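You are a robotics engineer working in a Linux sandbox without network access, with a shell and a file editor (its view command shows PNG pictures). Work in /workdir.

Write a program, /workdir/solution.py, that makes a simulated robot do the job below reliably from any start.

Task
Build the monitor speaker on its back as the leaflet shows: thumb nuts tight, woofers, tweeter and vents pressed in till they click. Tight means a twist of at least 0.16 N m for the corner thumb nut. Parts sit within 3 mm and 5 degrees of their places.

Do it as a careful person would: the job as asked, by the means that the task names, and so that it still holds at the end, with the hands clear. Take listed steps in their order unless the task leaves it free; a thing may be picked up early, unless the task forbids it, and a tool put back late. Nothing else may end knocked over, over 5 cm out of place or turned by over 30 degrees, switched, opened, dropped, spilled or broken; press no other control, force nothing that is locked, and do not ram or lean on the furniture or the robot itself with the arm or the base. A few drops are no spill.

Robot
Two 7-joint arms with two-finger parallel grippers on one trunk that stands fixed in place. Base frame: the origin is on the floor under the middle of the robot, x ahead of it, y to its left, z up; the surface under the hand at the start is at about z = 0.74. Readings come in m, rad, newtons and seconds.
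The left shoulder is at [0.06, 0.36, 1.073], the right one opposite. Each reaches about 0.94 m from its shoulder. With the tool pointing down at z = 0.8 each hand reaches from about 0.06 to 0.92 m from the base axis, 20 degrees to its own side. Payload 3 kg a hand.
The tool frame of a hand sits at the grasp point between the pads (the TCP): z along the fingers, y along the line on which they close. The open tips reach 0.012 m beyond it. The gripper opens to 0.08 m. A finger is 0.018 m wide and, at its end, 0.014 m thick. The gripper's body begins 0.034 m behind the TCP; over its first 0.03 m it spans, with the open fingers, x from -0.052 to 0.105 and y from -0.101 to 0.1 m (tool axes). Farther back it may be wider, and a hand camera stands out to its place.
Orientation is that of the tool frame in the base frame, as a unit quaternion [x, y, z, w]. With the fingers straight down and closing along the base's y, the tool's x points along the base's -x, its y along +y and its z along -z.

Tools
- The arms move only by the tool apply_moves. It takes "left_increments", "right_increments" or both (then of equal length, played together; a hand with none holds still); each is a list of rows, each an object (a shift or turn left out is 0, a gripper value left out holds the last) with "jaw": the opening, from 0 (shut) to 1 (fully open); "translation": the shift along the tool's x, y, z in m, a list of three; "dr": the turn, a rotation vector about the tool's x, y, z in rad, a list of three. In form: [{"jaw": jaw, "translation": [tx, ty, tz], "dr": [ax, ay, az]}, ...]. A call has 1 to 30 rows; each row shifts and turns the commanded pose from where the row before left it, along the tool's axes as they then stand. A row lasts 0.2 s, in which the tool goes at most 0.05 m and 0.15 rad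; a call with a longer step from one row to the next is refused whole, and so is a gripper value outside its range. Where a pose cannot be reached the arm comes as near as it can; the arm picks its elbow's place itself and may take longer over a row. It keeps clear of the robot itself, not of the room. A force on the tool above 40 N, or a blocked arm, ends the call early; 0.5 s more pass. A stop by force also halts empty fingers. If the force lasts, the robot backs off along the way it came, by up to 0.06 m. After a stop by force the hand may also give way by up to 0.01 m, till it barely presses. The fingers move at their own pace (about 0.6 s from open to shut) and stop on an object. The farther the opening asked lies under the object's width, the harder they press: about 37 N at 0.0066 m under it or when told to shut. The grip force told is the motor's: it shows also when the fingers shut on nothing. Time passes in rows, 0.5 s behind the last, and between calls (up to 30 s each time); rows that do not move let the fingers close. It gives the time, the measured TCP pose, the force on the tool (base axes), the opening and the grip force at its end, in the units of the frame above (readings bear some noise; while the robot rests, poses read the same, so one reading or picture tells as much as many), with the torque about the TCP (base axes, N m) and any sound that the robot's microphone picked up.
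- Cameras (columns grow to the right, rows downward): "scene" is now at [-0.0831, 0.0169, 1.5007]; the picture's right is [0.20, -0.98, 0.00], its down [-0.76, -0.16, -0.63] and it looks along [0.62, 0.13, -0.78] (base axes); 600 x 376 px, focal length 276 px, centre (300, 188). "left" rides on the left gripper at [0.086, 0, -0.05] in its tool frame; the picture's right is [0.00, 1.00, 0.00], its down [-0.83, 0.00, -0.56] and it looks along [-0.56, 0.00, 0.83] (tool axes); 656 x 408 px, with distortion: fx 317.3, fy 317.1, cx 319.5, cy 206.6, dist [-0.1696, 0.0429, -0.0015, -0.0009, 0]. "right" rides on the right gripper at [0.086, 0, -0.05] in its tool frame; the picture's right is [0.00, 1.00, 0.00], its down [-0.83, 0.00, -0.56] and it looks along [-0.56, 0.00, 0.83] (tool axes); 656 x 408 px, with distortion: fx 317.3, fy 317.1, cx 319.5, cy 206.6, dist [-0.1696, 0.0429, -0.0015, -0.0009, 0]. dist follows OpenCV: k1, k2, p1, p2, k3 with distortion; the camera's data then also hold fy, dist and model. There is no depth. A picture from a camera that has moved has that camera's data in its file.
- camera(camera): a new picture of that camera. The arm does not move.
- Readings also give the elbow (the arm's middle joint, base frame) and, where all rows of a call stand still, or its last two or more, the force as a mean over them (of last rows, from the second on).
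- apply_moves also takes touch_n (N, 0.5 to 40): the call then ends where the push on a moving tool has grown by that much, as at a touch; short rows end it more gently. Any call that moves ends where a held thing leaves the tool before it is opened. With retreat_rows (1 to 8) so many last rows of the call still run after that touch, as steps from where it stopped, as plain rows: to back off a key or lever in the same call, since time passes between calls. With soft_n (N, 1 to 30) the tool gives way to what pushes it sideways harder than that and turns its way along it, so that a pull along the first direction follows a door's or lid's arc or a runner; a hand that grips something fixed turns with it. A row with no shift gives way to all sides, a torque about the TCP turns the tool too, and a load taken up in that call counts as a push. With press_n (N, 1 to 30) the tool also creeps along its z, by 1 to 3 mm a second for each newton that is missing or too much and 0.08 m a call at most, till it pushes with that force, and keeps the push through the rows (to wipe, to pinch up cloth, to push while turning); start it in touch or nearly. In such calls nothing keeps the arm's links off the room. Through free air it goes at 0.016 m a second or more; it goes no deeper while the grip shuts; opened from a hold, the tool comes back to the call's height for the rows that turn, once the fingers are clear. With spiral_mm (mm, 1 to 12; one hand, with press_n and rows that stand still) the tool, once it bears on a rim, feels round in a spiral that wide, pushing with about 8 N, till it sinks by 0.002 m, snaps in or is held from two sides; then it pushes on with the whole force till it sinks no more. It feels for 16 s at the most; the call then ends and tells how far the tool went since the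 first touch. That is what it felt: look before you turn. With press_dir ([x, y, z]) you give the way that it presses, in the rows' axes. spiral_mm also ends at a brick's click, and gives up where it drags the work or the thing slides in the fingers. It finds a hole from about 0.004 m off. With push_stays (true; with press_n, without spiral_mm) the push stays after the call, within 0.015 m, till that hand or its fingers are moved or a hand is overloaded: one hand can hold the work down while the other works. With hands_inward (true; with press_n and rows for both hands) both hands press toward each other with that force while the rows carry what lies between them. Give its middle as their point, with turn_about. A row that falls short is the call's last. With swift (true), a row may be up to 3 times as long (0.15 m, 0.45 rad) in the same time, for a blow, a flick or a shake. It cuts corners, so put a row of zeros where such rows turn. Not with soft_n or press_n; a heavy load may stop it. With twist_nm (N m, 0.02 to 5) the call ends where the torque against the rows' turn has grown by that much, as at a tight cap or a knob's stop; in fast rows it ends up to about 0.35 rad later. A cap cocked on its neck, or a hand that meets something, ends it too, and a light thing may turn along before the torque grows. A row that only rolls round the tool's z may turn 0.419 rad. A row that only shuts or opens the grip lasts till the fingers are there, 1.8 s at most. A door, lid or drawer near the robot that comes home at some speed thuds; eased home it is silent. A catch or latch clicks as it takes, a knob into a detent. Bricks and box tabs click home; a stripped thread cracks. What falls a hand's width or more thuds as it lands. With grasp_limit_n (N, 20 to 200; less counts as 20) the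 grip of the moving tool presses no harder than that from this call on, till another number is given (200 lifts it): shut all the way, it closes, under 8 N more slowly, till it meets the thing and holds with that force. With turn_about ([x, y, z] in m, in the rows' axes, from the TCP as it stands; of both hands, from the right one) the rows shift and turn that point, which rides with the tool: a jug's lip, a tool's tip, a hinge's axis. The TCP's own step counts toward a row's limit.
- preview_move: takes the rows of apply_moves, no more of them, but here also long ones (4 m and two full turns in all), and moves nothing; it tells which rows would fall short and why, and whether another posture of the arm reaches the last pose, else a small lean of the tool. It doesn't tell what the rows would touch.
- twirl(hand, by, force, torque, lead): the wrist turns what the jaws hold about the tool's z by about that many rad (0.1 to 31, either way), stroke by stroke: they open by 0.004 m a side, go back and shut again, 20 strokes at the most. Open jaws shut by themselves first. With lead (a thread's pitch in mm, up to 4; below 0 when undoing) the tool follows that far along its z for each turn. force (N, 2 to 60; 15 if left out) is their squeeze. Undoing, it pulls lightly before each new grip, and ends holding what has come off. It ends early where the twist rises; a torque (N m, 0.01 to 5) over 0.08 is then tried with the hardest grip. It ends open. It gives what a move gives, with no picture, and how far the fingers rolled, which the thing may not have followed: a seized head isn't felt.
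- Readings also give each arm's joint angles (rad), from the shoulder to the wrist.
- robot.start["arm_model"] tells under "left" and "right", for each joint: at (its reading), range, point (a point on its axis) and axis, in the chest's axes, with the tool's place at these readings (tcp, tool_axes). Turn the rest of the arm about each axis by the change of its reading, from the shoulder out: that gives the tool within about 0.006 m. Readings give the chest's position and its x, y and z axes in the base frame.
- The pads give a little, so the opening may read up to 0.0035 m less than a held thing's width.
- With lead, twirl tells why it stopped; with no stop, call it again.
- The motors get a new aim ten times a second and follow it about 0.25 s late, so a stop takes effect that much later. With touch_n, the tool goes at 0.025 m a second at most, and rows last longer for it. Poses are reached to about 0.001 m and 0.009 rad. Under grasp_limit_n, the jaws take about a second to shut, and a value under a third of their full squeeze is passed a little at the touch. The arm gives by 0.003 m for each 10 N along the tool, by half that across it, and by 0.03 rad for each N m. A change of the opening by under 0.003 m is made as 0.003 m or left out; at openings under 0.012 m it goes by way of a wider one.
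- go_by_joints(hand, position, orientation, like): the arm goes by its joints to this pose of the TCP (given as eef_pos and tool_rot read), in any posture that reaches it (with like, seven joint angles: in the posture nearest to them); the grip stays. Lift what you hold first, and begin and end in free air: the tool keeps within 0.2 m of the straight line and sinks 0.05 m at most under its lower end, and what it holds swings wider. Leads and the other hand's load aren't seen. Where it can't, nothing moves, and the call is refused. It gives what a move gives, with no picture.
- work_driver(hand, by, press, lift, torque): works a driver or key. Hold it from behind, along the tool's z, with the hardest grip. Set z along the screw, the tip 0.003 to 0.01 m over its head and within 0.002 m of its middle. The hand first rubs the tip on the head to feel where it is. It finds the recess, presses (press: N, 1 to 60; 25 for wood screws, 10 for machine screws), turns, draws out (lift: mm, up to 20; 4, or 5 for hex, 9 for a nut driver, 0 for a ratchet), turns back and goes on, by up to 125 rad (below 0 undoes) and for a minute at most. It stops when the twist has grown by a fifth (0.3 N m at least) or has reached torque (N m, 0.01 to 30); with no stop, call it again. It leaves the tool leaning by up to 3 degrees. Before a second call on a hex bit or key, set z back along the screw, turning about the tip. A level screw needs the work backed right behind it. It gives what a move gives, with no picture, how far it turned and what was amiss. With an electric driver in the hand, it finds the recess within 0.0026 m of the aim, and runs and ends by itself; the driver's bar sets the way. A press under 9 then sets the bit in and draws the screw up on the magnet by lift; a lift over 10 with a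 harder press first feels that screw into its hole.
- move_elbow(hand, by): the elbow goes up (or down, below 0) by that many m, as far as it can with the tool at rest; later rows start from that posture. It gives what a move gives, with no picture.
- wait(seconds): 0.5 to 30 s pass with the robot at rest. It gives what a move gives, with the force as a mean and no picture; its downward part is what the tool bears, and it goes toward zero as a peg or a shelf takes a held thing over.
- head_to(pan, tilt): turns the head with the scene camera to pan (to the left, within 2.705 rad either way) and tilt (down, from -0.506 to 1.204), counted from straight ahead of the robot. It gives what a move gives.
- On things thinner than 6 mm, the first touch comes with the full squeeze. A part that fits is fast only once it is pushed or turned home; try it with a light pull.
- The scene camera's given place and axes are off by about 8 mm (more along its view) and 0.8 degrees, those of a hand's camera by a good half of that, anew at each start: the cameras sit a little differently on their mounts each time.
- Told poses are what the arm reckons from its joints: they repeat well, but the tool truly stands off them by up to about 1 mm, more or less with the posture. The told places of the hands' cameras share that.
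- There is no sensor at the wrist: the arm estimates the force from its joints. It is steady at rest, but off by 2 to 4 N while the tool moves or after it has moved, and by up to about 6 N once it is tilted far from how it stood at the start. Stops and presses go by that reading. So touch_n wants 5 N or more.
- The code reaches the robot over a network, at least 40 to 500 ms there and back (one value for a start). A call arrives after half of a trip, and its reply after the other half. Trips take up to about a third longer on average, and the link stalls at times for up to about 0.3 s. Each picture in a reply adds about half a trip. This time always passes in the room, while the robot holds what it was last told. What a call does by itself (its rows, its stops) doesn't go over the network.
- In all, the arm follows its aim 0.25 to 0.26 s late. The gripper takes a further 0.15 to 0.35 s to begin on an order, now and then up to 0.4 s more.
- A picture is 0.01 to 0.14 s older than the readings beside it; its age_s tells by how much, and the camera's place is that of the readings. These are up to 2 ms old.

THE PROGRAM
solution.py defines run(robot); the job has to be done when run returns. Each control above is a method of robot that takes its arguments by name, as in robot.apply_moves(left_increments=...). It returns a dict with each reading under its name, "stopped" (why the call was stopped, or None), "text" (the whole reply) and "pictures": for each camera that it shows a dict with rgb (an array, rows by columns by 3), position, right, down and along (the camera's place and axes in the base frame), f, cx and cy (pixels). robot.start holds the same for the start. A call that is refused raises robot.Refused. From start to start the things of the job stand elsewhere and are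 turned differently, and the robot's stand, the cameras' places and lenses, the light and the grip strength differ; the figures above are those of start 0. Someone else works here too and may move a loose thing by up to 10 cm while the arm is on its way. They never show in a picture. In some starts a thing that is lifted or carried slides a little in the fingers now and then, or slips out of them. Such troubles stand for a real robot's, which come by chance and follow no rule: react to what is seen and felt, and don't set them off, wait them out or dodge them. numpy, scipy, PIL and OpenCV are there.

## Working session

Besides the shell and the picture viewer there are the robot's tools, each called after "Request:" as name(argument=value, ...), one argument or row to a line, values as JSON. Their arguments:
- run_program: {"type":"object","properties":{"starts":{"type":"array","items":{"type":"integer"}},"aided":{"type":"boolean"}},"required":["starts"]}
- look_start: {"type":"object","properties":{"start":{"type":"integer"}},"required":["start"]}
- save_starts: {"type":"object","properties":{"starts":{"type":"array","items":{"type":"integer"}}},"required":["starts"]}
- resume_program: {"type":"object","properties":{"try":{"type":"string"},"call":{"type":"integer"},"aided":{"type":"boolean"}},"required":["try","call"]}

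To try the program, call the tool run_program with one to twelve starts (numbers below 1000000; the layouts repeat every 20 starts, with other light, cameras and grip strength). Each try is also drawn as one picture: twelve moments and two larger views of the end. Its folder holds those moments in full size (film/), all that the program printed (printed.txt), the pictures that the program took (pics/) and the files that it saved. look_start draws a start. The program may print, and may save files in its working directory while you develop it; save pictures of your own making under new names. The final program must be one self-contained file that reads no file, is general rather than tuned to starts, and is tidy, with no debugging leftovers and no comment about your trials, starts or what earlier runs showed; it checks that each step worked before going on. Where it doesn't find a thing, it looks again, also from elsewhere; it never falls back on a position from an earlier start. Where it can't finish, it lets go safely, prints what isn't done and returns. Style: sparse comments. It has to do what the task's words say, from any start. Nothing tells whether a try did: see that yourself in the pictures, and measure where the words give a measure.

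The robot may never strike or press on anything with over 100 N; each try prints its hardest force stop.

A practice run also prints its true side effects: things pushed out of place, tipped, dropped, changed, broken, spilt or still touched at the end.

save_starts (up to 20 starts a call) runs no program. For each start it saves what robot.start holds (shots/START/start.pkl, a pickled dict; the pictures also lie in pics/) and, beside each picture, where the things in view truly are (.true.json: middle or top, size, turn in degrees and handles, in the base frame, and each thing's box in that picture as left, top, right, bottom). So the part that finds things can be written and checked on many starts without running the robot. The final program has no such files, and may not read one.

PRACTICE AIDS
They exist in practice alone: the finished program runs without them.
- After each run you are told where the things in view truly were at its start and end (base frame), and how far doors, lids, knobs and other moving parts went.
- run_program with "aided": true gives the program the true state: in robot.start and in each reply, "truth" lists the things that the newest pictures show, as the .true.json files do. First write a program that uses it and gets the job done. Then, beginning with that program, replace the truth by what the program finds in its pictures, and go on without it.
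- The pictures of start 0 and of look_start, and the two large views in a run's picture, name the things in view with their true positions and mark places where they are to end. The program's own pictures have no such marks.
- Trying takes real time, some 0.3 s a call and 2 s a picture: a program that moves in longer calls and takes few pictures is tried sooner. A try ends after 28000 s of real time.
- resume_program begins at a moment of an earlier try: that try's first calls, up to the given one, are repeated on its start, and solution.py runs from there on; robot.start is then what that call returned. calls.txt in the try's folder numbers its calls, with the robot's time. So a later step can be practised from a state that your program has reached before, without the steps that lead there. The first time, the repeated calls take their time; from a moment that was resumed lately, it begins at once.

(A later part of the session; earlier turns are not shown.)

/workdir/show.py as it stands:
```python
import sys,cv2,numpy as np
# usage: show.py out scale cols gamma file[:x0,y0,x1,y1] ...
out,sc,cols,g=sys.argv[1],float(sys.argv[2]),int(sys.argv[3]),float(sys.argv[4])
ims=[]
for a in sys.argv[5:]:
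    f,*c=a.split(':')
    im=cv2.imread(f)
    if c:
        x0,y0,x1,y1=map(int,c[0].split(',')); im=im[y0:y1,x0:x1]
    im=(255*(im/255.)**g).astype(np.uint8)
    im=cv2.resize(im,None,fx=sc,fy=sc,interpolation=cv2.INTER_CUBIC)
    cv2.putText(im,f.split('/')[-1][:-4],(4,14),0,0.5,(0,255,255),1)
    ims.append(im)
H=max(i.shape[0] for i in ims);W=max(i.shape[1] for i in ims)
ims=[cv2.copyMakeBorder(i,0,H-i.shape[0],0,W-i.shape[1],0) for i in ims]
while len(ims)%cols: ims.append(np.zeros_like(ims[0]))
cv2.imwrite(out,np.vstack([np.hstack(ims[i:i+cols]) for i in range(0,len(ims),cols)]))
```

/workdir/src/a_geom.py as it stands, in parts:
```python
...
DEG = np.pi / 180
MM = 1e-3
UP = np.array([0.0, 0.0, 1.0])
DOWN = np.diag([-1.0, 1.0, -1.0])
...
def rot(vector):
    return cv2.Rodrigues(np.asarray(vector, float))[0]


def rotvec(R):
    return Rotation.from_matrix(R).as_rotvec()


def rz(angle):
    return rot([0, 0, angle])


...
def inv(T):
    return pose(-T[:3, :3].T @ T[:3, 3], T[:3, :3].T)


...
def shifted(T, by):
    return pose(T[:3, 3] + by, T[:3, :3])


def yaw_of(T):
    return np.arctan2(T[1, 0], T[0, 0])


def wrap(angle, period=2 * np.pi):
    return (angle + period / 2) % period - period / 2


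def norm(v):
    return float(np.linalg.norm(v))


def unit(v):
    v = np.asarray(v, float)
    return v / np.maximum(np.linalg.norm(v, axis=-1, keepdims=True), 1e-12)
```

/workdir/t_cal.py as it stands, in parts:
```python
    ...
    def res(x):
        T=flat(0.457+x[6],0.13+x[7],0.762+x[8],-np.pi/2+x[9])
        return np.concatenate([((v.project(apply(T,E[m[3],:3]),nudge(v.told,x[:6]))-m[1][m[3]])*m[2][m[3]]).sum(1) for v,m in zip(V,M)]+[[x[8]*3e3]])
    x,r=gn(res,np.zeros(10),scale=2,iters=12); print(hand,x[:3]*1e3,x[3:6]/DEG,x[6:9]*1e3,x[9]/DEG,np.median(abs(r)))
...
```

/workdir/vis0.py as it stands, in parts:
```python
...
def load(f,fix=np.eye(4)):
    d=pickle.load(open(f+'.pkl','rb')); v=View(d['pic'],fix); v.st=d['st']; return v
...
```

Request:
run_program(
  starts=[0],
)

```text
start 0: the program ran to its end; ended at 58 s after 51 calls; force stops 0; side effects: none; picture: runs/005_start0/film.png
truly, at the start (base frame, m): speaker frame middle [0.597, 0.145, 0.792], turned -88.0 degrees; crossover board middle [0.411, -0.139, 0.75], turned -90.0 degrees; damping pad middle [0.418, 0.45, 0.755], turned -132.0 degrees; damping pad middle [0.455, 0.349, 0.755], turned -44.0 degrees; long side board middle [0.612, 0.385, 0.783], turned -90.0 degrees; long side board middle [0.657, 0.385, 0.783], turned -90.0 degrees; short side board middle [0.567, 0.443, 0.783], turned -90.0 degrees; short side board middle [0.567, 0.327, 0.783], turned -90.0 degrees; front baffle middle [0.457, 0.13, 0.758], turned -90.0 degrees; corner thumb nut middle [0.552, -0.276, 0.747], turned 38.0 degrees; corner thumb nut middle [0.451, -0.292, 0.747], turned 34.0 degrees; corner thumb nut middle [0.367, 0.045, 0.747], turned 25.0 degrees; corner thumb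 nut middle [0.43, -0.037, 0.747], turned -29.0 degrees; tweeter middle [0.738, 0.262, 0.752], turned 12.0 degrees; bass vent middle [0.6, -0.017, 0.751], turned -67.0 degrees; bass vent middle [0.622, -0.183, 0.751], turned 139.0 degrees
truly, at the end (base frame, m): speaker frame middle [0.597, 0.145, 0.792], turned -88.0 degrees; crossover board middle [0.411, -0.139, 0.75], turned -90.0 degrees; damping pad middle [0.418, 0.45, 0.755], turned -132.0 degrees; damping pad middle [0.455, 0.349, 0.755], turned -44.0 degrees; long side board middle [0.612, 0.385, 0.783], turned -90.0 degrees; long side board middle [0.657, 0.385, 0.783], turned -90.0 degrees; short side board middle [0.567, 0.443, 0.783], turned -90.0 degrees; short side board middle [0.567, 0.327, 0.783], turned -90.0 degrees; front baffle middle [0.457, 0.13, 0.758], turned -90.0 degrees; corner thumb nut middle [0.552, -0.276, 0.747], turned 38.0 degrees; corner thumb nut middle [0.451, -0.292, 0.747], turned 34.0 degrees; corner thumb nut middle [0.367, 0.045, 0.747], turned 25.0 degrees; corner thumb nut middle [0.43, -0.037, 0.747], turned -29.0 degrees; tweeter middle [0.738, 0.262, 0.752], turned 12.0 degrees; bass vent middle [0.6, -0.017, 0.751], turned -67.0 degrees; bass vent middle [0.622, -0.183, 0.751], turned 139.0 degrees
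rot [ 1.1  1.7 -1. ] F [0.1, 1.5, 2.1] q [0.147, 0.307, 0.229, 2.1, -0.103, 0.747, -0.759]
z-2 t=40.3 err [ 0.2 -0.3  0. ] rot [ 1.1  1.7 -1. ] F [0.6, 1.7, 2.0] q [0.148, 0.311, 0.229, 2.101, -0.103, 0.742, -0.759]
z-2 t=41.2 err [ 0.3 -0.1 -0.1] rot [ 1.1  1.7 -1. ] F [0.1, 0.7, 1.7] q [0.148, 0.314, 0.229, 2.101, -0.105, 0.738, -0.757]
z-2 t=42.1 err [ 0.1 -0.2 -0.1] rot [ 1.1  1.7 -1. ] F [-1.7, 1.0, 2.1] q [0.148, 0.318, 0.227, 2.103, -0.106, 0.733, -0.757]
z+30 t=43.0 err [0.4 0.  0.2] rot [ 1.1  1.7 -1. ] F [-1.3, 0.6, 0.3] q [0.141, 0.264, 0.236, 2.091, -0.087, 0.798, -0.771]
z+30 t=44.0 err [ 0.2 -0.4 -0.4] rot [ 1.1  1.7 -1. ] F [-0.3, 0.5, 1.3] q [0.136, 0.218, 0.243, 2.07, -0.068, 0.864, -0.782]
z+30 t=44.9 err [-0.1 -0.3 -0.3] rot [ 1.1  1.7 -1. ] F [0.5, 2.1, 0.2] q [0.134, 0.175, 0.248, 2.044, -0.054, 0.932, -0.792]
z-30 slow t=47.2 err [ 0.  -0.2 -0.4] rot [ 1.1  1.7 -1. ] F [-1.0, 0.1, 3.5] q [0.136, 0.218, 0.243, 2.068, -0.07, 0.864, -0.782]
z-30 slow t=49.5 err [ 0.6 -0.1 -0.6] rot [ 1.1  1.7 -1. ] F [0.0, 0.4, 4.1] q [0.141, 0.267, 0.237, 2.089, -0.087, 0.796, -0.77]
z-30 slow t=51.9 err [ 0.1  0.  -1. ] rot [ 1.1  1.7 -1. ] F [0.4, 1.5, 2.2] q [0.147, 0.319, 0.229, 2.103, -0.108, 0.731, -0.756]
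y+30 rest t=53.8 err [-0.4 -0.8 -0.8] rot [ 1.1  1.7 -1. ] F [0.0, -1.3, 1.3] q [0.108, 0.291, 0.218, 2.143, -0.096, 0.716, -0.812]
y+30 rest t=55.7 err [ 0.2 -0.1 -1.3] rot [ 1.1  1.7 -1. ] F [-1.2, 0.5, 0.9] q [0.068, 0.271, 0.204, 2.176, -0.086, 0.703, -0.871]
y+30 rest t=57.6 err [ 0.6 -0.7 -0.9] rot [ 1.1  1.7 -1. ] F [-3.1, 0.3, -1.0] q [0.03, 0.251, 0.19, 2.201, -0.075, 0.696, -0.929]
t: 57.6
left_eef_pos: [0.6006, 0.2393, 0.9091]
left_tool_rot: [0.565, 0.825, 0.0, -0.001]
left_force: [-3.1, 0.3, -1.0]
left_mean force: [-3.06, 0.44, -0.92]
left_moment: [0.01, -0.4, -0.02]
left_finger_gap: 0.0799
left_finger_force: 0.0
left_joint angles: [0.03, 0.251, 0.19, 2.201, -0.075, 0.696, -0.929]
left_elbow: [0.217, 0.34, 1.3588]
right_eef_pos: [0.649, -0.1948, 0.9928]
right_tool_rot: [0.0, 1.0, 0.0, 0.0]
right_force: [-1.1, 1.6, 0.6]
right_mean force: [-1.09, 1.61, 0.5]
right_moment: [0.05, -0.1, 0.01]
right_finger_gap: 0.0799
right_finger_force: 0.1
right_joint angles: [0.201, 0.269, 0.077, 1.923, -0.024, 0.951, 0.29]
right_elbow: [0.219, -0.3209, 1.356]
left joints allow a turn about the tool's z of: [3.316, -3.142]
chest position: [0.0001, -0.0, 1.073]
chest axes: [[1.0, 0.0, 0.0], [0.0, 1.0, 0.0], [0.0, 0.0, 1.0]]
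head pan, tilt: [0.206, 0.89]
```

```bash
cd /workdir; head -38 runs/005_start0/printed.txt | cut -c1-100
```

```text
big t=2.5 err [ 0.2 -0.1  0. ] rot [ 2.8  0.5 -3.8] F [-1.3, 1.3, 0.3] q [0.147, 0.3, 0.23, 2.098, -
zero t=3.4 err [ 0.1 -0.1  0. ] rot [ 1.1  1.7 -1. ] F [-0.4, 1.5, 0.4] q [0.147, 0.298, 0.23, 2.1, 
zero t=4.3 err [ 0.1 -0.1  0. ] rot [ 1.1  1.7 -1. ] F [-0.6, 1.4, 0.6] q [0.147, 0.298, 0.23, 2.1, 
zero t=5.2 err [ 0.1 -0.1  0. ] rot [ 1.1  1.7 -1. ] F [-0.6, 1.5, 0.6] q [0.147, 0.298, 0.23, 2.1, 
wait t=8.0 err [ 0.1 -0.1  0. ] rot [ 1.1  1.7 -1. ] F [-0.4, 1.5, 0.6] q [0.147, 0.298, 0.23, 2.1, 
x+.3 t=8.9 err [-0.2 -0.1  0. ] rot [ 1.1  1.7 -1. ] F [-0.6, 1.5, 0.5] q [0.147, 0.298, 0.23, 2.1, 
x+.3 t=9.8 err [0.4 0.2 0.1] rot [ 1.1  1.7 -1. ] F [-0.6, 1.0, -0.1] q [0.147, 0.3, 0.23, 2.096, -0
x+.3 t=10.7 err [0.1 0.2 0.1] rot [ 1.1  1.7 -1. ] F [-0.5, 1.1, 0.1] q [0.147, 0.3, 0.23, 2.096, -0
x+.3 t=11.7 err [-0.2  0.2  0.1] rot [ 1.1  1.7 -1. ] F [-0.7, 1.1, 0.2] q [0.147, 0.3, 0.23, 2.096,
x+.3 t=12.6 err [ 0.2 -0.5  0.3] rot [ 1.1  1.7 -1. ] F [-0.5, 2.0, -0.6] q [0.147, 0.304, 0.229, 2.
x+.3 t=13.5 err [ 0.1 -0.4  0.3] rot [ 1.1  1.7 -1. ] F [-0.4, 2.0, -0.5] q [0.147, 0.304, 0.23, 2.0
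x+.3 t=14.4 err [-0.2 -0.5  0.3] rot [ 1.1  1.7 -1. ] F [-0.5, 2.0, -0.7] q [0.147, 0.304, 0.23, 2.0
x+.3 t=15.3 err [0.4 0.  0.3] rot [ 1.1  1.7 -1. ] F [-0.8, 2.0, -0.4] q [0.147, 0.305, 0.229, 2.089
x-.3 t=16.2 err [0.6 0.  0.3] rot [ 1.1  1.7 -1. ] F [-0.7, 1.8, -0.5] q [0.147, 0.305, 0.229, 2.089
x-.3 t=17.2 err [ 0.1 -0.3  0.4] rot [ 1.1  1.7 -1. ] F [0.1, 2.0, -0.5] q [0.147, 0.302, 0.23, 2.09
x-.3 t=18.1 err [ 0.5 -0.2  0.5] rot [ 1.1  1.7 -1. ] F [0.1, 2.3, -0.4] q [0.147, 0.304, 0.23, 2.09
x-.3 t=19.0 err [ 0.8 -0.2  0.4] rot [ 1.1  1.7 -1. ] F [0.3, 2.0, -0.4] q [0.147, 0.304, 0.23, 2.09
x-.3 t=20.0 err [ 0.5 -0.3  0.4] rot [ 1.1  1.7 -1. ] F [0.1, 1.8, 0.3] q [0.147, 0.302, 0.23, 2.096
x-.3 t=20.9 err [ 0.8 -0.1  0.3] rot [ 1.1  1.7 -1. ] F [0.0, 1.9, 0.1] q [0.147, 0.302, 0.23, 2.096
x-.3 t=21.8 err [-0.2 -0.5  0.2] rot [ 1.1  1.7 -1. ] F [0.5, 1.7, 0.9] q [0.147, 0.3, 0.23, 2.1, -0
x-.3 t=22.7 err [ 0.1 -0.4  0.2] rot [ 1.1  1.7 -1. ] F [0.2, 1.8, 0.9] q [0.147, 0.3, 0.23, 2.098, 
yaw+2 t=23.6 err [ 0.1 -0.4  0.2] rot [ 1.1  1.7 -3. ] F [0.2, 1.8, 0.9] q [0.147, 0.3, 0.23, 2.098,
yaw+2 t=24.6 err [ 0.1 -0.4  0.2] rot [ 1.1  1.7 -5. ] F [0.2, 1.8, 0.9] q [0.147, 0.3, 0.23, 2.098,
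yaw+2 t=25.5 err [ 0.1 -0.5  0.2] rot [1.1 1.7 3. ] F [0.5, 1.8, 1.3] q [0.148, 0.3, 0.229, 2.098, -
yaw+2 t=26.4 err [ 0.1 -0.4  0.2] rot [1.1 1.7 1. ] F [0.3, 1.8, 1.3] q [0.148, 0.3, 0.229, 2.098, -
yaw+2 t=27.4 err [ 0.1 -0.4  0.2] rot [ 1.1  1.7 -1. ] F [0.3, 1.4, 1.3] q [0.148, 0.3, 0.229, 2.098
yaw+2 t=28.3 err [ 0.1 -0.4  0.2] rot [ 1.1  1.7 -3. ] F [0.3, 1.6, 1.4] q [0.148, 0.3, 0.229, 2.098
yaw+2 t=29.2 err [ 0.1 -0.4  0.2] rot [2.8 0.5 2.2] F [0.1, 1.6, 1.0] q [0.148, 0.3, 0.229, 2.098, -
yaw+2 t=30.1 err [ 0.1 -0.4  0.2] rot [2.8 0.5 0.2] F [0.1, 1.8, 1.3] q [0.148, 0.298, 0.229, 2.098,
yaw-2 t=31.0 err [ 0.1 -0.4  0.2] rot [2.8 0.5 2.2] F [0.1, 1.9, 1.0] q [0.148, 0.298, 0.229, 2.098,
yaw-2 t=31.9 err [ 0.1 -0.4  0.2] rot [2.8 0.5 4.2] F [0.0, 1.8, 1.2] q [0.148, 0.298, 0.229, 2.098,
yaw-2 t=32.9 err [ 0.1 -0.4  0.2] rot [ 2.8  0.5 -1. ] F [0.2, 1.6, 0.8] q [0.147, 0.3, 0.229, 2.098
yaw-2 t=33.8 err [ 0.1 -0.4  0.2] rot [2.8 0.5 1. ] F [0.1, 1.8, 1.0] q [0.148, 0.3, 0.229, 2.098, -
yaw-2 t=34.7 err [ 0.1 -0.4  0.2] rot [2.8 0.5 3. ] F [0.0, 1.8, 0.9] q [0.148, 0.3, 0.229, 2.098, -
yaw-2 t=35.6 err [ 0.1 -0.4  0.2] rot [2.8 0.5 5. ] F [0.3, 1.7, 1.0] q [0.148, 0.3, 0.229, 2.098, -
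yaw-2 t=36.6 err [ 0.1 -0.4  0.2] rot [ 1.1  1.7 -3. ] F [0.5, 2.1, 0.6] q [0.147, 0.3, 0.23, 2.098,
yaw-2 t=37.5 err [ 0.1 -0.4  0.2] rot [ 1.1  1.7 -1. ] F [0.6, 2.0, 0.6] q [0.147, 0.3, 0.23, 2.098,
z-2 t=38.4 err [ 0.1 -0.4  0.2] rot [ 1.1  1.7 -1. ] F [0.7, 2.6, 2.0] q [0.147, 0.304, 0.23, 2.1, -
```

```bash
cd /workdir; sed -i 's/+\[\[x\[8\]\*3e3\]\])/+[[(x[8]-0.0005)*3e3],x[:3]*200,x[3:6]*200,[(x[9]+0.002)*3e3]])/' t_cal.py; python3 t_cal.py | tail -4; R=runs/004_start0; python3 show.py v/a.png 3 2 0.6 $R/pr0.png:210,110,440,300 $R/pr1.png:210,150,440,340 $R/pr3.png:190,110,420,300 $R/pr4.png:200,130,430,320 $R/wside.png:190,50,420,240 $R/fr4.png:350,50,580,240
```

```text
right [-1.382  1.92   1.782] [-0.429 -0.35  -0.2  ] [-0.417 -0.715  0.508] -0.11486259036229617 0.15810244857239186
   [456.669 129.413 762.549] [-0.032 -0.064 -0.153] 315 0.13761911969178364
   [456.592 129.224 762.321] [-0.014 -0.05  -0.15 ] 259 0.1048278090956382
   [456.498 129.342 762.719] [ 0.012  0.064 -0.055] 261 0.11735385465057183
```

View /workdir/v/a.png

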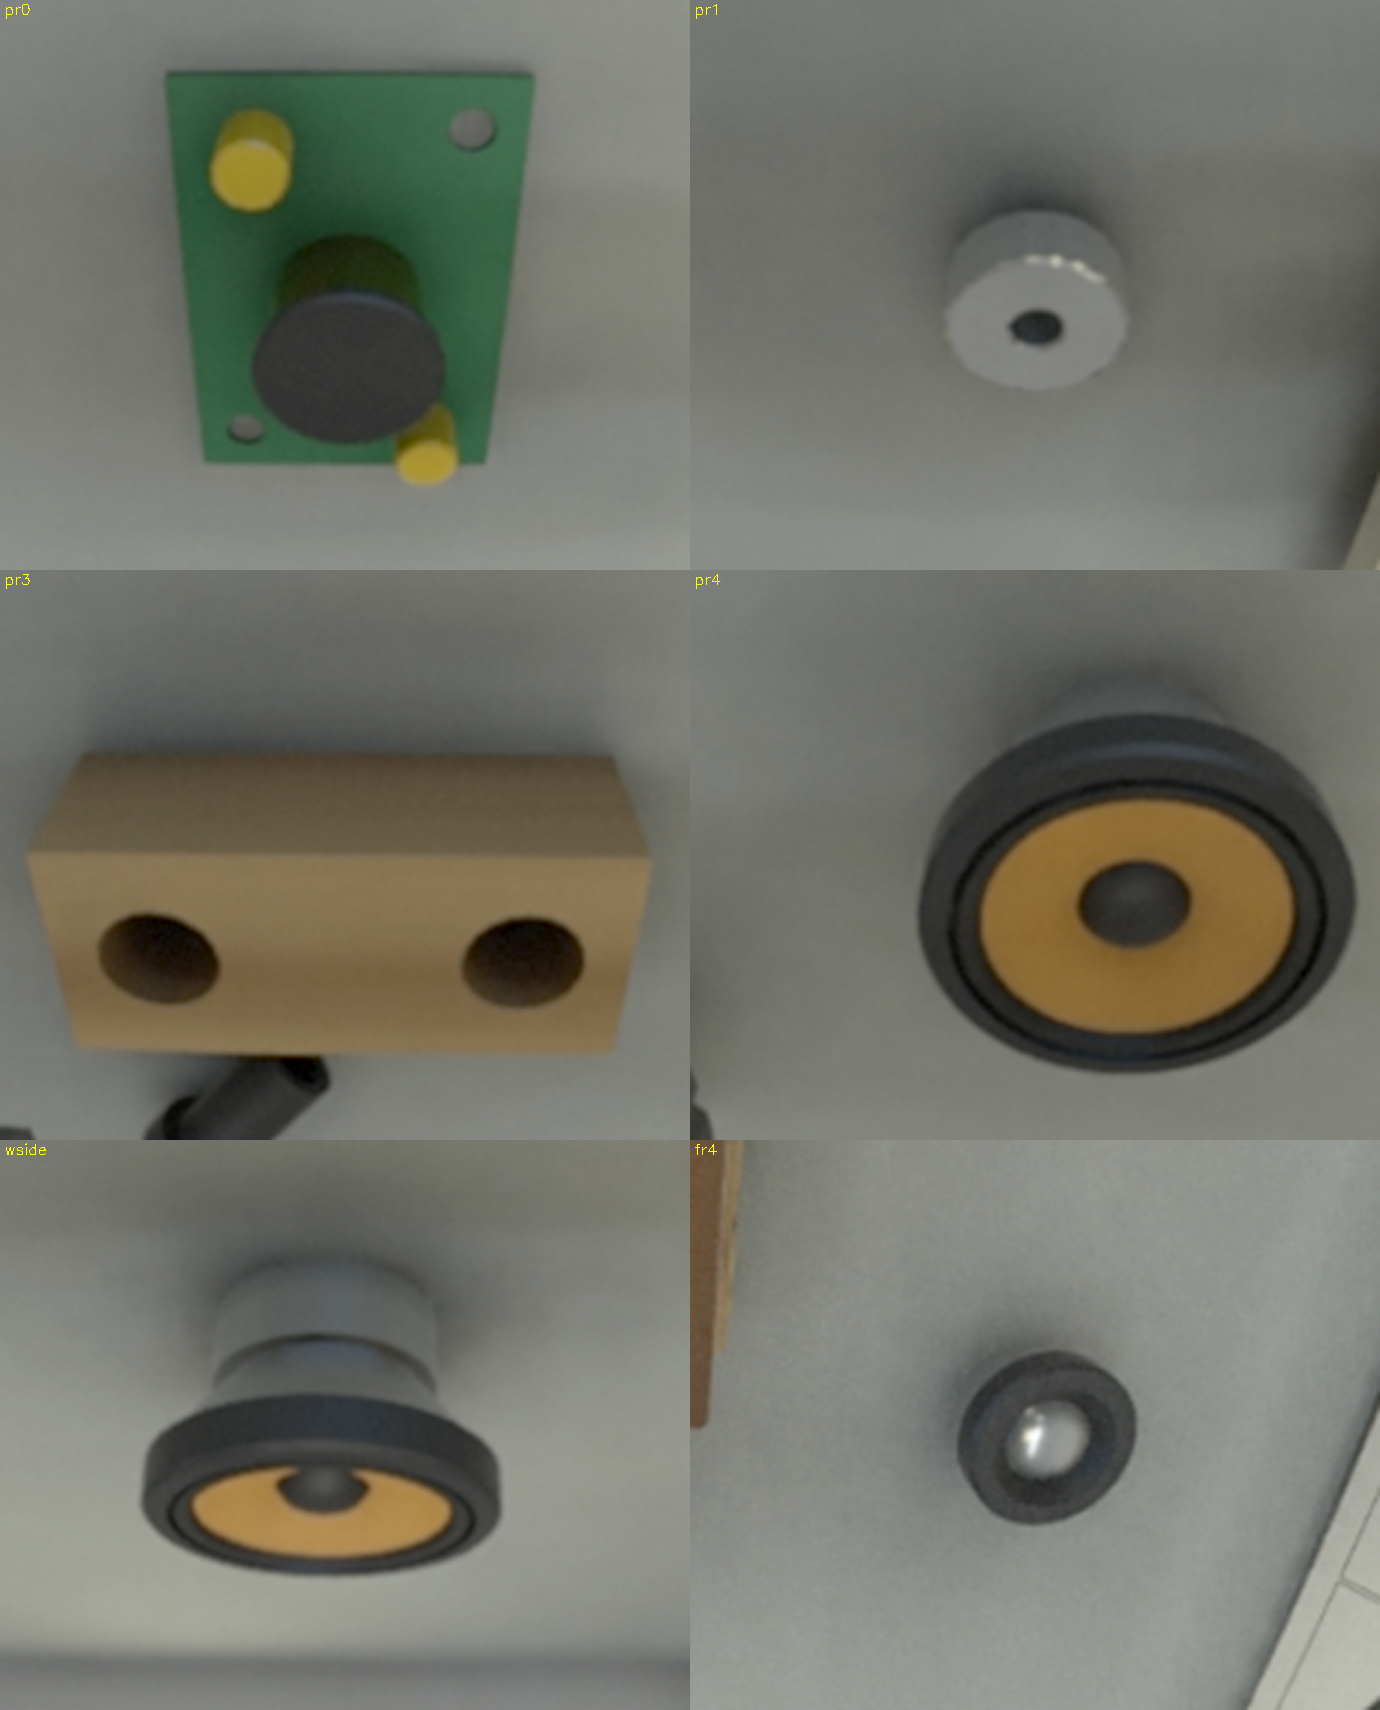

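```bash
cd /workdir
cat > src/d_arm.py <<'E'


# ---------------------------------------------------------------- arms

class Trouble(Exception):
    """A step went wrong."""


def upright(p, yaw, lean=(0, 0, 0)):
    """Tool pose with the fingers down, turned by yaw and then leaned (base axes)."""
    return pose(p, rot(lean) @ rz(yaw) @ DOWN)


def yaw_and_lean(T):
    axis = np.cross(-UP, T[:3, 2])
    lean = unit(axis) * np.arctan2(norm(axis), -T[2, 2])
    return yaw_of(rot(-lean) @ T[:3, :3] @ DOWN), lean


def row(a, b):
    step = inv(a) @ b
    return {'translation': step[:3, 3].tolist(), 'dr': rotvec(step[:3, :3]).tolist()}


class Arm:
    REACH = 0.775

    def __init__(self, robot, readings, side):
        self.robot, self.readings, self.side = robot, readings, side
        self.sign = 1 if side == 'left' else -1
        self.shoulder = np.array([0.06, 0.36 * self.sign])
        self.lens_fix = np.eye(4)
        self.aim = self.pose

    def read(self, name):
        return self.readings[f'{self.side}_{name}']

    @property
    def pose(self):
        return pose(self.read('eef_pos'), Rotation.from_quat(self.read('tool_rot')).as_matrix())

    @property
    def gap(self):
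        return self.read('finger_gap')

    @property
    def force(self):
        return np.array(self.read('force'))

    def call(self, control, **arguments):
        reply = getattr(self.robot, control)(**arguments)
        self.readings.update(reply)
        return reply

    def distance(self, p):
        return norm(p[:2] - self.shoulder)

    def wrist(self, p, yaw):
        """The last joint's turn away from the middle of its range."""
        d = p[:2] - self.shoulder
        return wrap(yaw - np.arctan2(d[1], d[0]) + self.sign * 45 * DEG)

    def path(self, start, goal, step):
        """Poses from start to goal, turning the way round that the wrist allows."""
        (yaw0, lean0), (yaw1, lean1) = yaw_and_lean(start), yaw_and_lean(goal)
        p0, p1 = start[:3, 3], goal[:3, 3]
        turn = wrap(yaw1 - yaw0)
        if abs(turn) > 0.6:
            swing = wrap(self.wrist(p0, 0) - self.wrist(p1, 0))
            turn = self.wrist(p1, yaw1) - self.wrist(p0, yaw0) + swing
        angle = abs(turn) + norm(lean1 - lean0)
        n = int(np.ceil(max(norm(p1 - p0) / step, angle / min(0.14, 10 * step), 1)))
        return [upright(p0 + t * (p1 - p0), yaw0 + t * turn, lean0 + t * (lean1 - lean0))
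                for t in np.arange(1, n + 1) / n]

    def move(self, *goals, step=0.045, opening=None, rest=0, **options):
        """Goes through the goals. Gives the reply of the last call."""
        poses = [self.aim]
        for goal in goals:
            poses += self.path(poses[-1], goal, step)
        rows = [row(a, b) for a, b in zip(poses, poses[1:])] + [{} for _ in range(rest)]
        if opening is not None:
            rows[0]['jaw'] = float(np.clip(opening / 0.08, 0, 1))
        for i in range(0, len(rows), 30):
            reply = self.call('apply_moves', **{self.side + '_increments': rows[i:i + 30]}, **options)
            if reply['stopped']:
                break
        off = inv(poses[-1]) @ self.pose
        followed = norm(off[:3, 3]) < 4 * MM and norm(rotvec(off[:3, :3])) < 0.025
        self.aim = poses[-1] if followed and not reply['stopped'] else self.pose
        return reply

    def picture(self):
        return self.call('camera', camera=self.side)['pictures'][self.side]
E
cat > dev_collect.py <<'E'
import pickle
def run(robot):
    rd=dict(robot.start); L=Arm(robot,rd,'left'); R=Arm(robot,rd,'right')
    out=[]
    def snap(a,tag):
        pic=a.picture(); out.append(dict(tag=tag,side=a.side,pic=pic,tool=a.pose,gap=a.gap))
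    def go(a,T):
        r=a.move(T); e=norm(a.pose[:3,3]-T[:3,3])
        if r['stopped'] or e>0.003: print('SHORT',a.side,T[:3,3].round(3),round(e,4),r['stopped'],a.read('joint angles'))
    things={}
    def note():
        for t in rd.get('truth',[]): things[(t['name'],tuple(t['centre']))]=t
    note()
    th=list(things.values())
    def hover(a,p,z,yaw,tag):
        if a.distance(np.array(p))>0.77: return False
        q=a.aim[:3,3].copy()
        if q[2]<0.9: go(a,shifted(a.aim,[0,0,0.92-q[2]]))
        go(a,upright([p[0],p[1],max(z,0.92)],yaw))
        if z<0.92: go(a,upright([p[0],p[1],z],yaw))
        snap(a,tag); return True
    bf=[t for t in th if t['name']=='front baffle'][0]; fr=[t for t in th if t['name']=='speaker frame'][0]
    go(R,upright([0.43,-0.36,1.05],0))
    for a in (L,R):
        s=a.sign
        for x,y,z in((0.43,0.36,1.03),(0.62,0.36,1.0),(0.62,0.09,1.0),(0.43,0.09,1.03)):
            go(a,upright([x,y*s,z],0,[0,15*DEG,0])); snap(a,'survey')
        c=np.array(bf['centre'])
        az=np.arctan2(*(c[:2]-a.shoulder)[::-1])
        for k,(dy,z) in enumerate(((45,0.97),(-25,0.89),(-95,0.96),(-165,0.89))):
            yaw=az+s*dy*DEG
            go(a,upright([c[0],c[1],z]-rz(yaw)@[0.03 if z>0.9 else 0,0,0],yaw)); snap(a,'calib')
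        p=fr['centre']; az=np.arctan2(*(np.array(p[:2])-a.shoulder)[::-1])
        for q in (0,1):
            yaw=min((fr['yaw']*DEG+q*np.pi/2+k*np.pi for k in(0,1)),key=lambda y:abs(a.wrist(np.array(p),y)))
            hover(a,p,0.93 if q else 0.91,yaw,'frame')
        names=('damping pad','long side board') if s>0 else ('crossover board','corner thumb nut','tweeter','bass vent')
        for n in names:
            for t in [t for t in th if t['name']==n]:
                p=t['centre']; az=np.arctan2(*(np.array(p[:2])-a.shoulder)[::-1])
                yaw=az if n!='long side board' else t['yaw']*DEG
                if hover(a,p,0.88,yaw,n): break
        go(a,shifted(a.aim,[0,0,0.08])); go(a,upright([0.40,0.42*s,1.05],0))
    pickle.dump(dict(views=out,truth=th,end=rd.get('truth')),open('data.pkl','wb'))
E
cat src/a_geom.py src/d_arm.py dev_collect.py > solution.py
```

```text
(no output)
```

Request:
run_program(
  starts=[22,23,27],
  aided=true,
)

```text
start 22: the program ran to its end; ended at 107 s after 71 calls; force stops 0; side effects: none; picture: runs/006_start22/film.png
truly, at the start (base frame, m): speaker frame middle [0.499, 0.034, 0.792], turned -87.0 degrees; crossover board middle [0.315, -0.159, 0.75], turned -129.0 degrees; damping pad middle [0.599, 0.217, 0.755], turned -27.0 degrees; damping pad middle [0.342, 0.288, 0.755], turned 168.0 degrees; long side board middle [0.466, 0.303, 0.783], turned -88.0 degrees; long side board middle [0.511, 0.304, 0.783], turned -88.0 degrees; short side board middle [0.42, 0.36, 0.783], turned -88.0 degrees; short side board middle [0.423, 0.244, 0.783], turned -88.0 degrees; front baffle middle [0.344, 0.029, 0.758], turned -94.0 degrees; corner thumb nut middle [0.631, -0.189, 0.747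], turned -1.0 degrees; corner thumb nut middle [0.358, -0.286, 0.747], turned -24.0 degrees; corner thumb nut middle [0.659, -0.239, 0.747], turned 93.0 degrees; corner thumb nut middle [0.54, -0.383, 0.747], turned -94.0 degrees; tweeter middle [0.482, -0.166, 0.752], turned -150.0 degrees; bass vent middle [0.412, -0.149, 0.751], turned 145.0 degrees; bass vent middle [0.481, -0.367, 0.751], turned -114.0 degrees
truly, at the end (base frame, m): speaker frame middle [0.499, 0.034, 0.792], turned -87.0 degrees; crossover board middle [0.315, -0.159, 0.75], turned -129.0 degrees; damping pad middle [0.599, 0.217, 0.755], turned -27.0 degrees; damping pad middle [0.342, 0.288, 0.755], turned 168.0 degrees; long side board middle [0.466, 0.303, 0.783], turned -88.0 degrees; long side board middle [0.511, 0.304, 0.783], turned -88.0 degrees; short side board middle [0.42, 0.36, 0.783], turned -88.0 degrees; short side board middle [0.423, 0.244, 0.783], turned -88.0 degrees; front baffle middle [0.344, 0.029, 0.758], turned -94.0 degrees; corner thumb nut middle [0.631, -0.189, 0.747], turned -1.0 degrees; corner thumb nut middle [0.358, -0.286, 0.747], turned -24.0 degrees; corner thumb nut middle [0.659, -0.239, 0.747], turned 93.0 degrees; corner thumb nut middle [0.54, -0.383, 0.747], turned -94.0 degrees; tweeter middle [0.482, -0.166, 0.752], turned -150.0 degrees; bass vent middle [0.412, -0.149, 0.751], turned 145.0 degrees; bass vent middle [0.481, -0.367, 0.751], turned -114.0 degrees

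start 23: the program ran to its end; ended at 81 s after 71 calls; force stops 0; side effects: none; picture: runs/006_start23/film.png
truly, at the start (base frame, m): speaker frame middle [0.634, 0.0, 0.792], turned -4.0 degrees; crossover board middle [0.412, -0.199, 0.75], turned 103.0 degrees; damping pad middle [0.454, 0.18, 0.755], turned -23.0 degrees; damping pad middle [0.62, 0.136, 0.755], turned 25.0 degrees; long side board middle [0.638, 0.301, 0.783], turned -83.0 degrees; long side board middle [0.683, 0.306, 0.783], turned -83.0 degrees; short side board middle [0.586, 0.352, 0.783], turned -83.0 degrees; short side board middle [0.601, 0.237, 0.783], turned -83.0 degrees; front baffle middle [0.434, -0.014, 0.758], turned -89.0 degrees; corner thumb nut middle [0.431, -0.29, 0.747], turned 92.0 degrees; corner thumb nut middle [0.333, -0.009, 0.747], turned -166.0 degrees; corner thumb nut middle [0.65, -0.342, 0.747], turned -86.0 degrees; corner thumb nut middle [0.333, -0.22, 0.747], turned -8.0 degrees; tweeter middle [0.348, -0.296, 0.752], turned -135.0 degrees; bass vent middle [0.322, -0.113, 0.751], turned 168.0 degrees; bass vent middle [0.707, -0.165, 0.751], turned 179.0 degrees
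truly, at the end (base frame, m): speaker frame middle [0.634, 0.0, 0.792], turned -4.0 degrees; crossover board middle [0.412, -0.199, 0.75], turned 103.0 degrees; damping pad middle [0.454, 0.18, 0.755], turned -23.0 degrees; damping pad middle [0.62, 0.136, 0.755], turned 25.0 degrees; long side board middle [0.638, 0.301, 0.783], turned -83.0 degrees; long side board middle [0.683, 0.306, 0.783], turned -83.0 degrees; short side board middle [0.586, 0.352, 0.783], turned -83.0 degrees; short side board middle [0.601, 0.237, 0.783], turned -83.0 degrees; front baffle middle [0.434, -0.014, 0.758], turned -89.0 degrees; corner thumb nut middle [0.431, -0.29, 0.747], turned 92.0 degrees; corner thumb nut middle [0.333, -0.009, 0.747], turned -166.0 degrees; corner thumb nut middle [0.65, -0.342, 0.747], turned -86.0 degrees; corner thumb nut middle [0.333, -0.22, 0.747], turned -8.0 degrees; tweeter middle [0.348, -0.296, 0.752], turned -135.0 degrees; bass vent middle [0.322, -0.113, 0.751], turned 168.0 degrees; bass vent middle [0.707, -0.165, 0.751], turned 179.0 degrees

start 27: the program ran to its end; ended at 83 s after 71 calls; force stops 0; side effects: none; picture: runs/006_start27/film.png
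truly, at the start (base frame, m): speaker frame middle [0.677, -0.041, 0.792], turned 121.0 degrees; crossover board middle [0.459, -0.166, 0.75], turned -78.0 degrees; damping pad middle [0.384, 0.273, 0.755], turned -59.0 degrees; damping pad middle [0.522, 0.257, 0.755], turned 23.0 degrees; long side board middle [0.654, 0.221, 0.783], turned -84.0 degrees; long side board middle [0.699, 0.226, 0.783], turned -84.0 degrees; short side board middle [0.604, 0.275, 0.783], turned -84.0 degrees; short side board middle [0.615, 0.159, 0.783], turned -84.0 degrees; front baffle middle [0.462, 0.011, 0.758], turned -105.0 degrees; corner thumb nut middle [0.643, -0.224, 0.747], turned 167.0 degrees; corner thumb nut middle [0.511, -0.262, 0.747], turned 31.0 degrees; corner thumb nut middle [0.479, -0.324, 0.747], turned 6.0 degrees; corner thumb nut middle [0.685, -0.384, 0.747], turned 155.0 degrees; tweeter middle [0.585, -0.214, 0.752], turned 62.0 degrees; bass vent middle [0.517, -0.468, 0.751], turned 98.0 degrees; bass vent middle [0.392, -0.269, 0.751], turned -48.0 degrees
truly, at the end (base frame, m): speaker frame middle [0.677, -0.041, 0.792], turned 121.0 degrees; crossover board middle [0.459, -0.166, 0.75], turned -78.0 degrees; damping pad middle [0.384, 0.273, 0.755], turned -59.0 degrees; damping pad middle [0.522, 0.257, 0.755], turned 23.0 degrees; long side board middle [0.654, 0.221, 0.783], turned -84.0 degrees; long side board middle [0.699, 0.226, 0.783], turned -84.0 degrees; short side board middle [0.604, 0.275, 0.783], turned -84.0 degrees; short side board middle [0.615, 0.159, 0.783], turned -84.0 degrees; front baffle middle [0.462, 0.011, 0.758], turned -105.0 degrees; corner thumb nut middle [0.643, -0.224, 0.747], turned 167.0 degrees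; corner thumb nut middle [0.511, -0.262, 0.747], turned 31.0 degrees; corner thumb nut middle [0.479, -0.324, 0.747], turned 6.0 degrees; corner thumb nut middle [0.685, -0.384, 0.747], turned 155.0 degrees; tweeter middle [0.585, -0.214, 0.752], turned 62.0 degrees; bass vent middle [0.517, -0.468, 0.751], turned 98.0 degrees; bass vent middle [0.392, -0.269, 0.751], turned -48.0 degrees
```

```bash
ls /workdir/runs
```

```text
002_start1
003_start0
004_start0
005_start0
006_start22
006_start23
006_start27
```

```bash
cd /workdir; cat runs/006_start2*/printed.txt | cut -c1-200; cat > dump.py <<'E'
import pickle,sys,cv2,numpy as np
d=pickle.load(open(sys.argv[1],'rb')); idx=list(map(int,sys.argv[2].split(',')))
ims=[]
for i in idx:
    v=d['views'][i]; im=v['pic']['rgb'][:,:,::-1].copy(); cv2.putText(im,f"{i} {v['side']} {v['tag']}",(4,14),0,0.5,(0,255,255),1); ims.append(im)
while len(ims)%2: ims.append(0*ims[0])
cv2.imwrite('v/a.png',np.vstack([np.hstack(ims[i:i+2]) for i in range(0,len(ims),2)]))
E
python3 dump.py runs/006_start22/data.pkl 0,2,12,13
```

```text
(no output)
```

View /workdir/v/a.png

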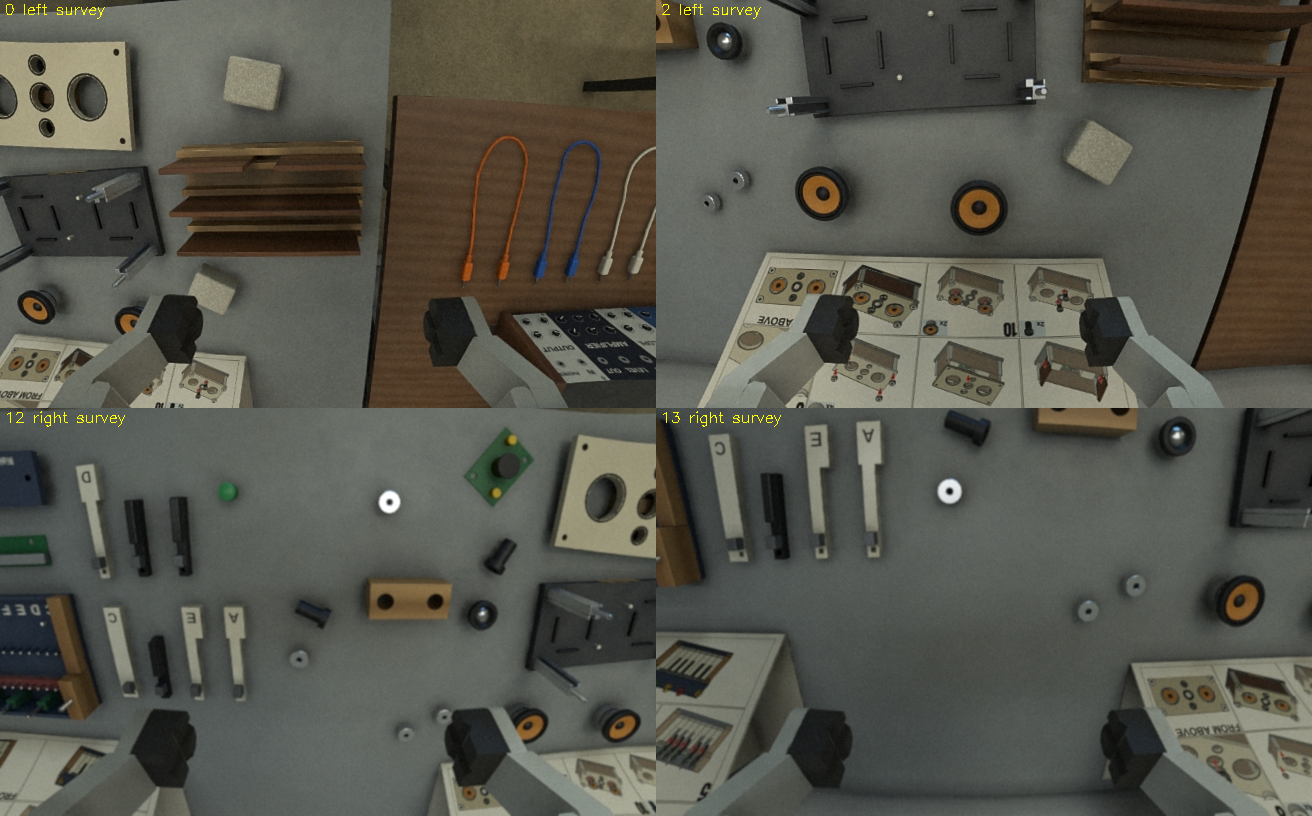

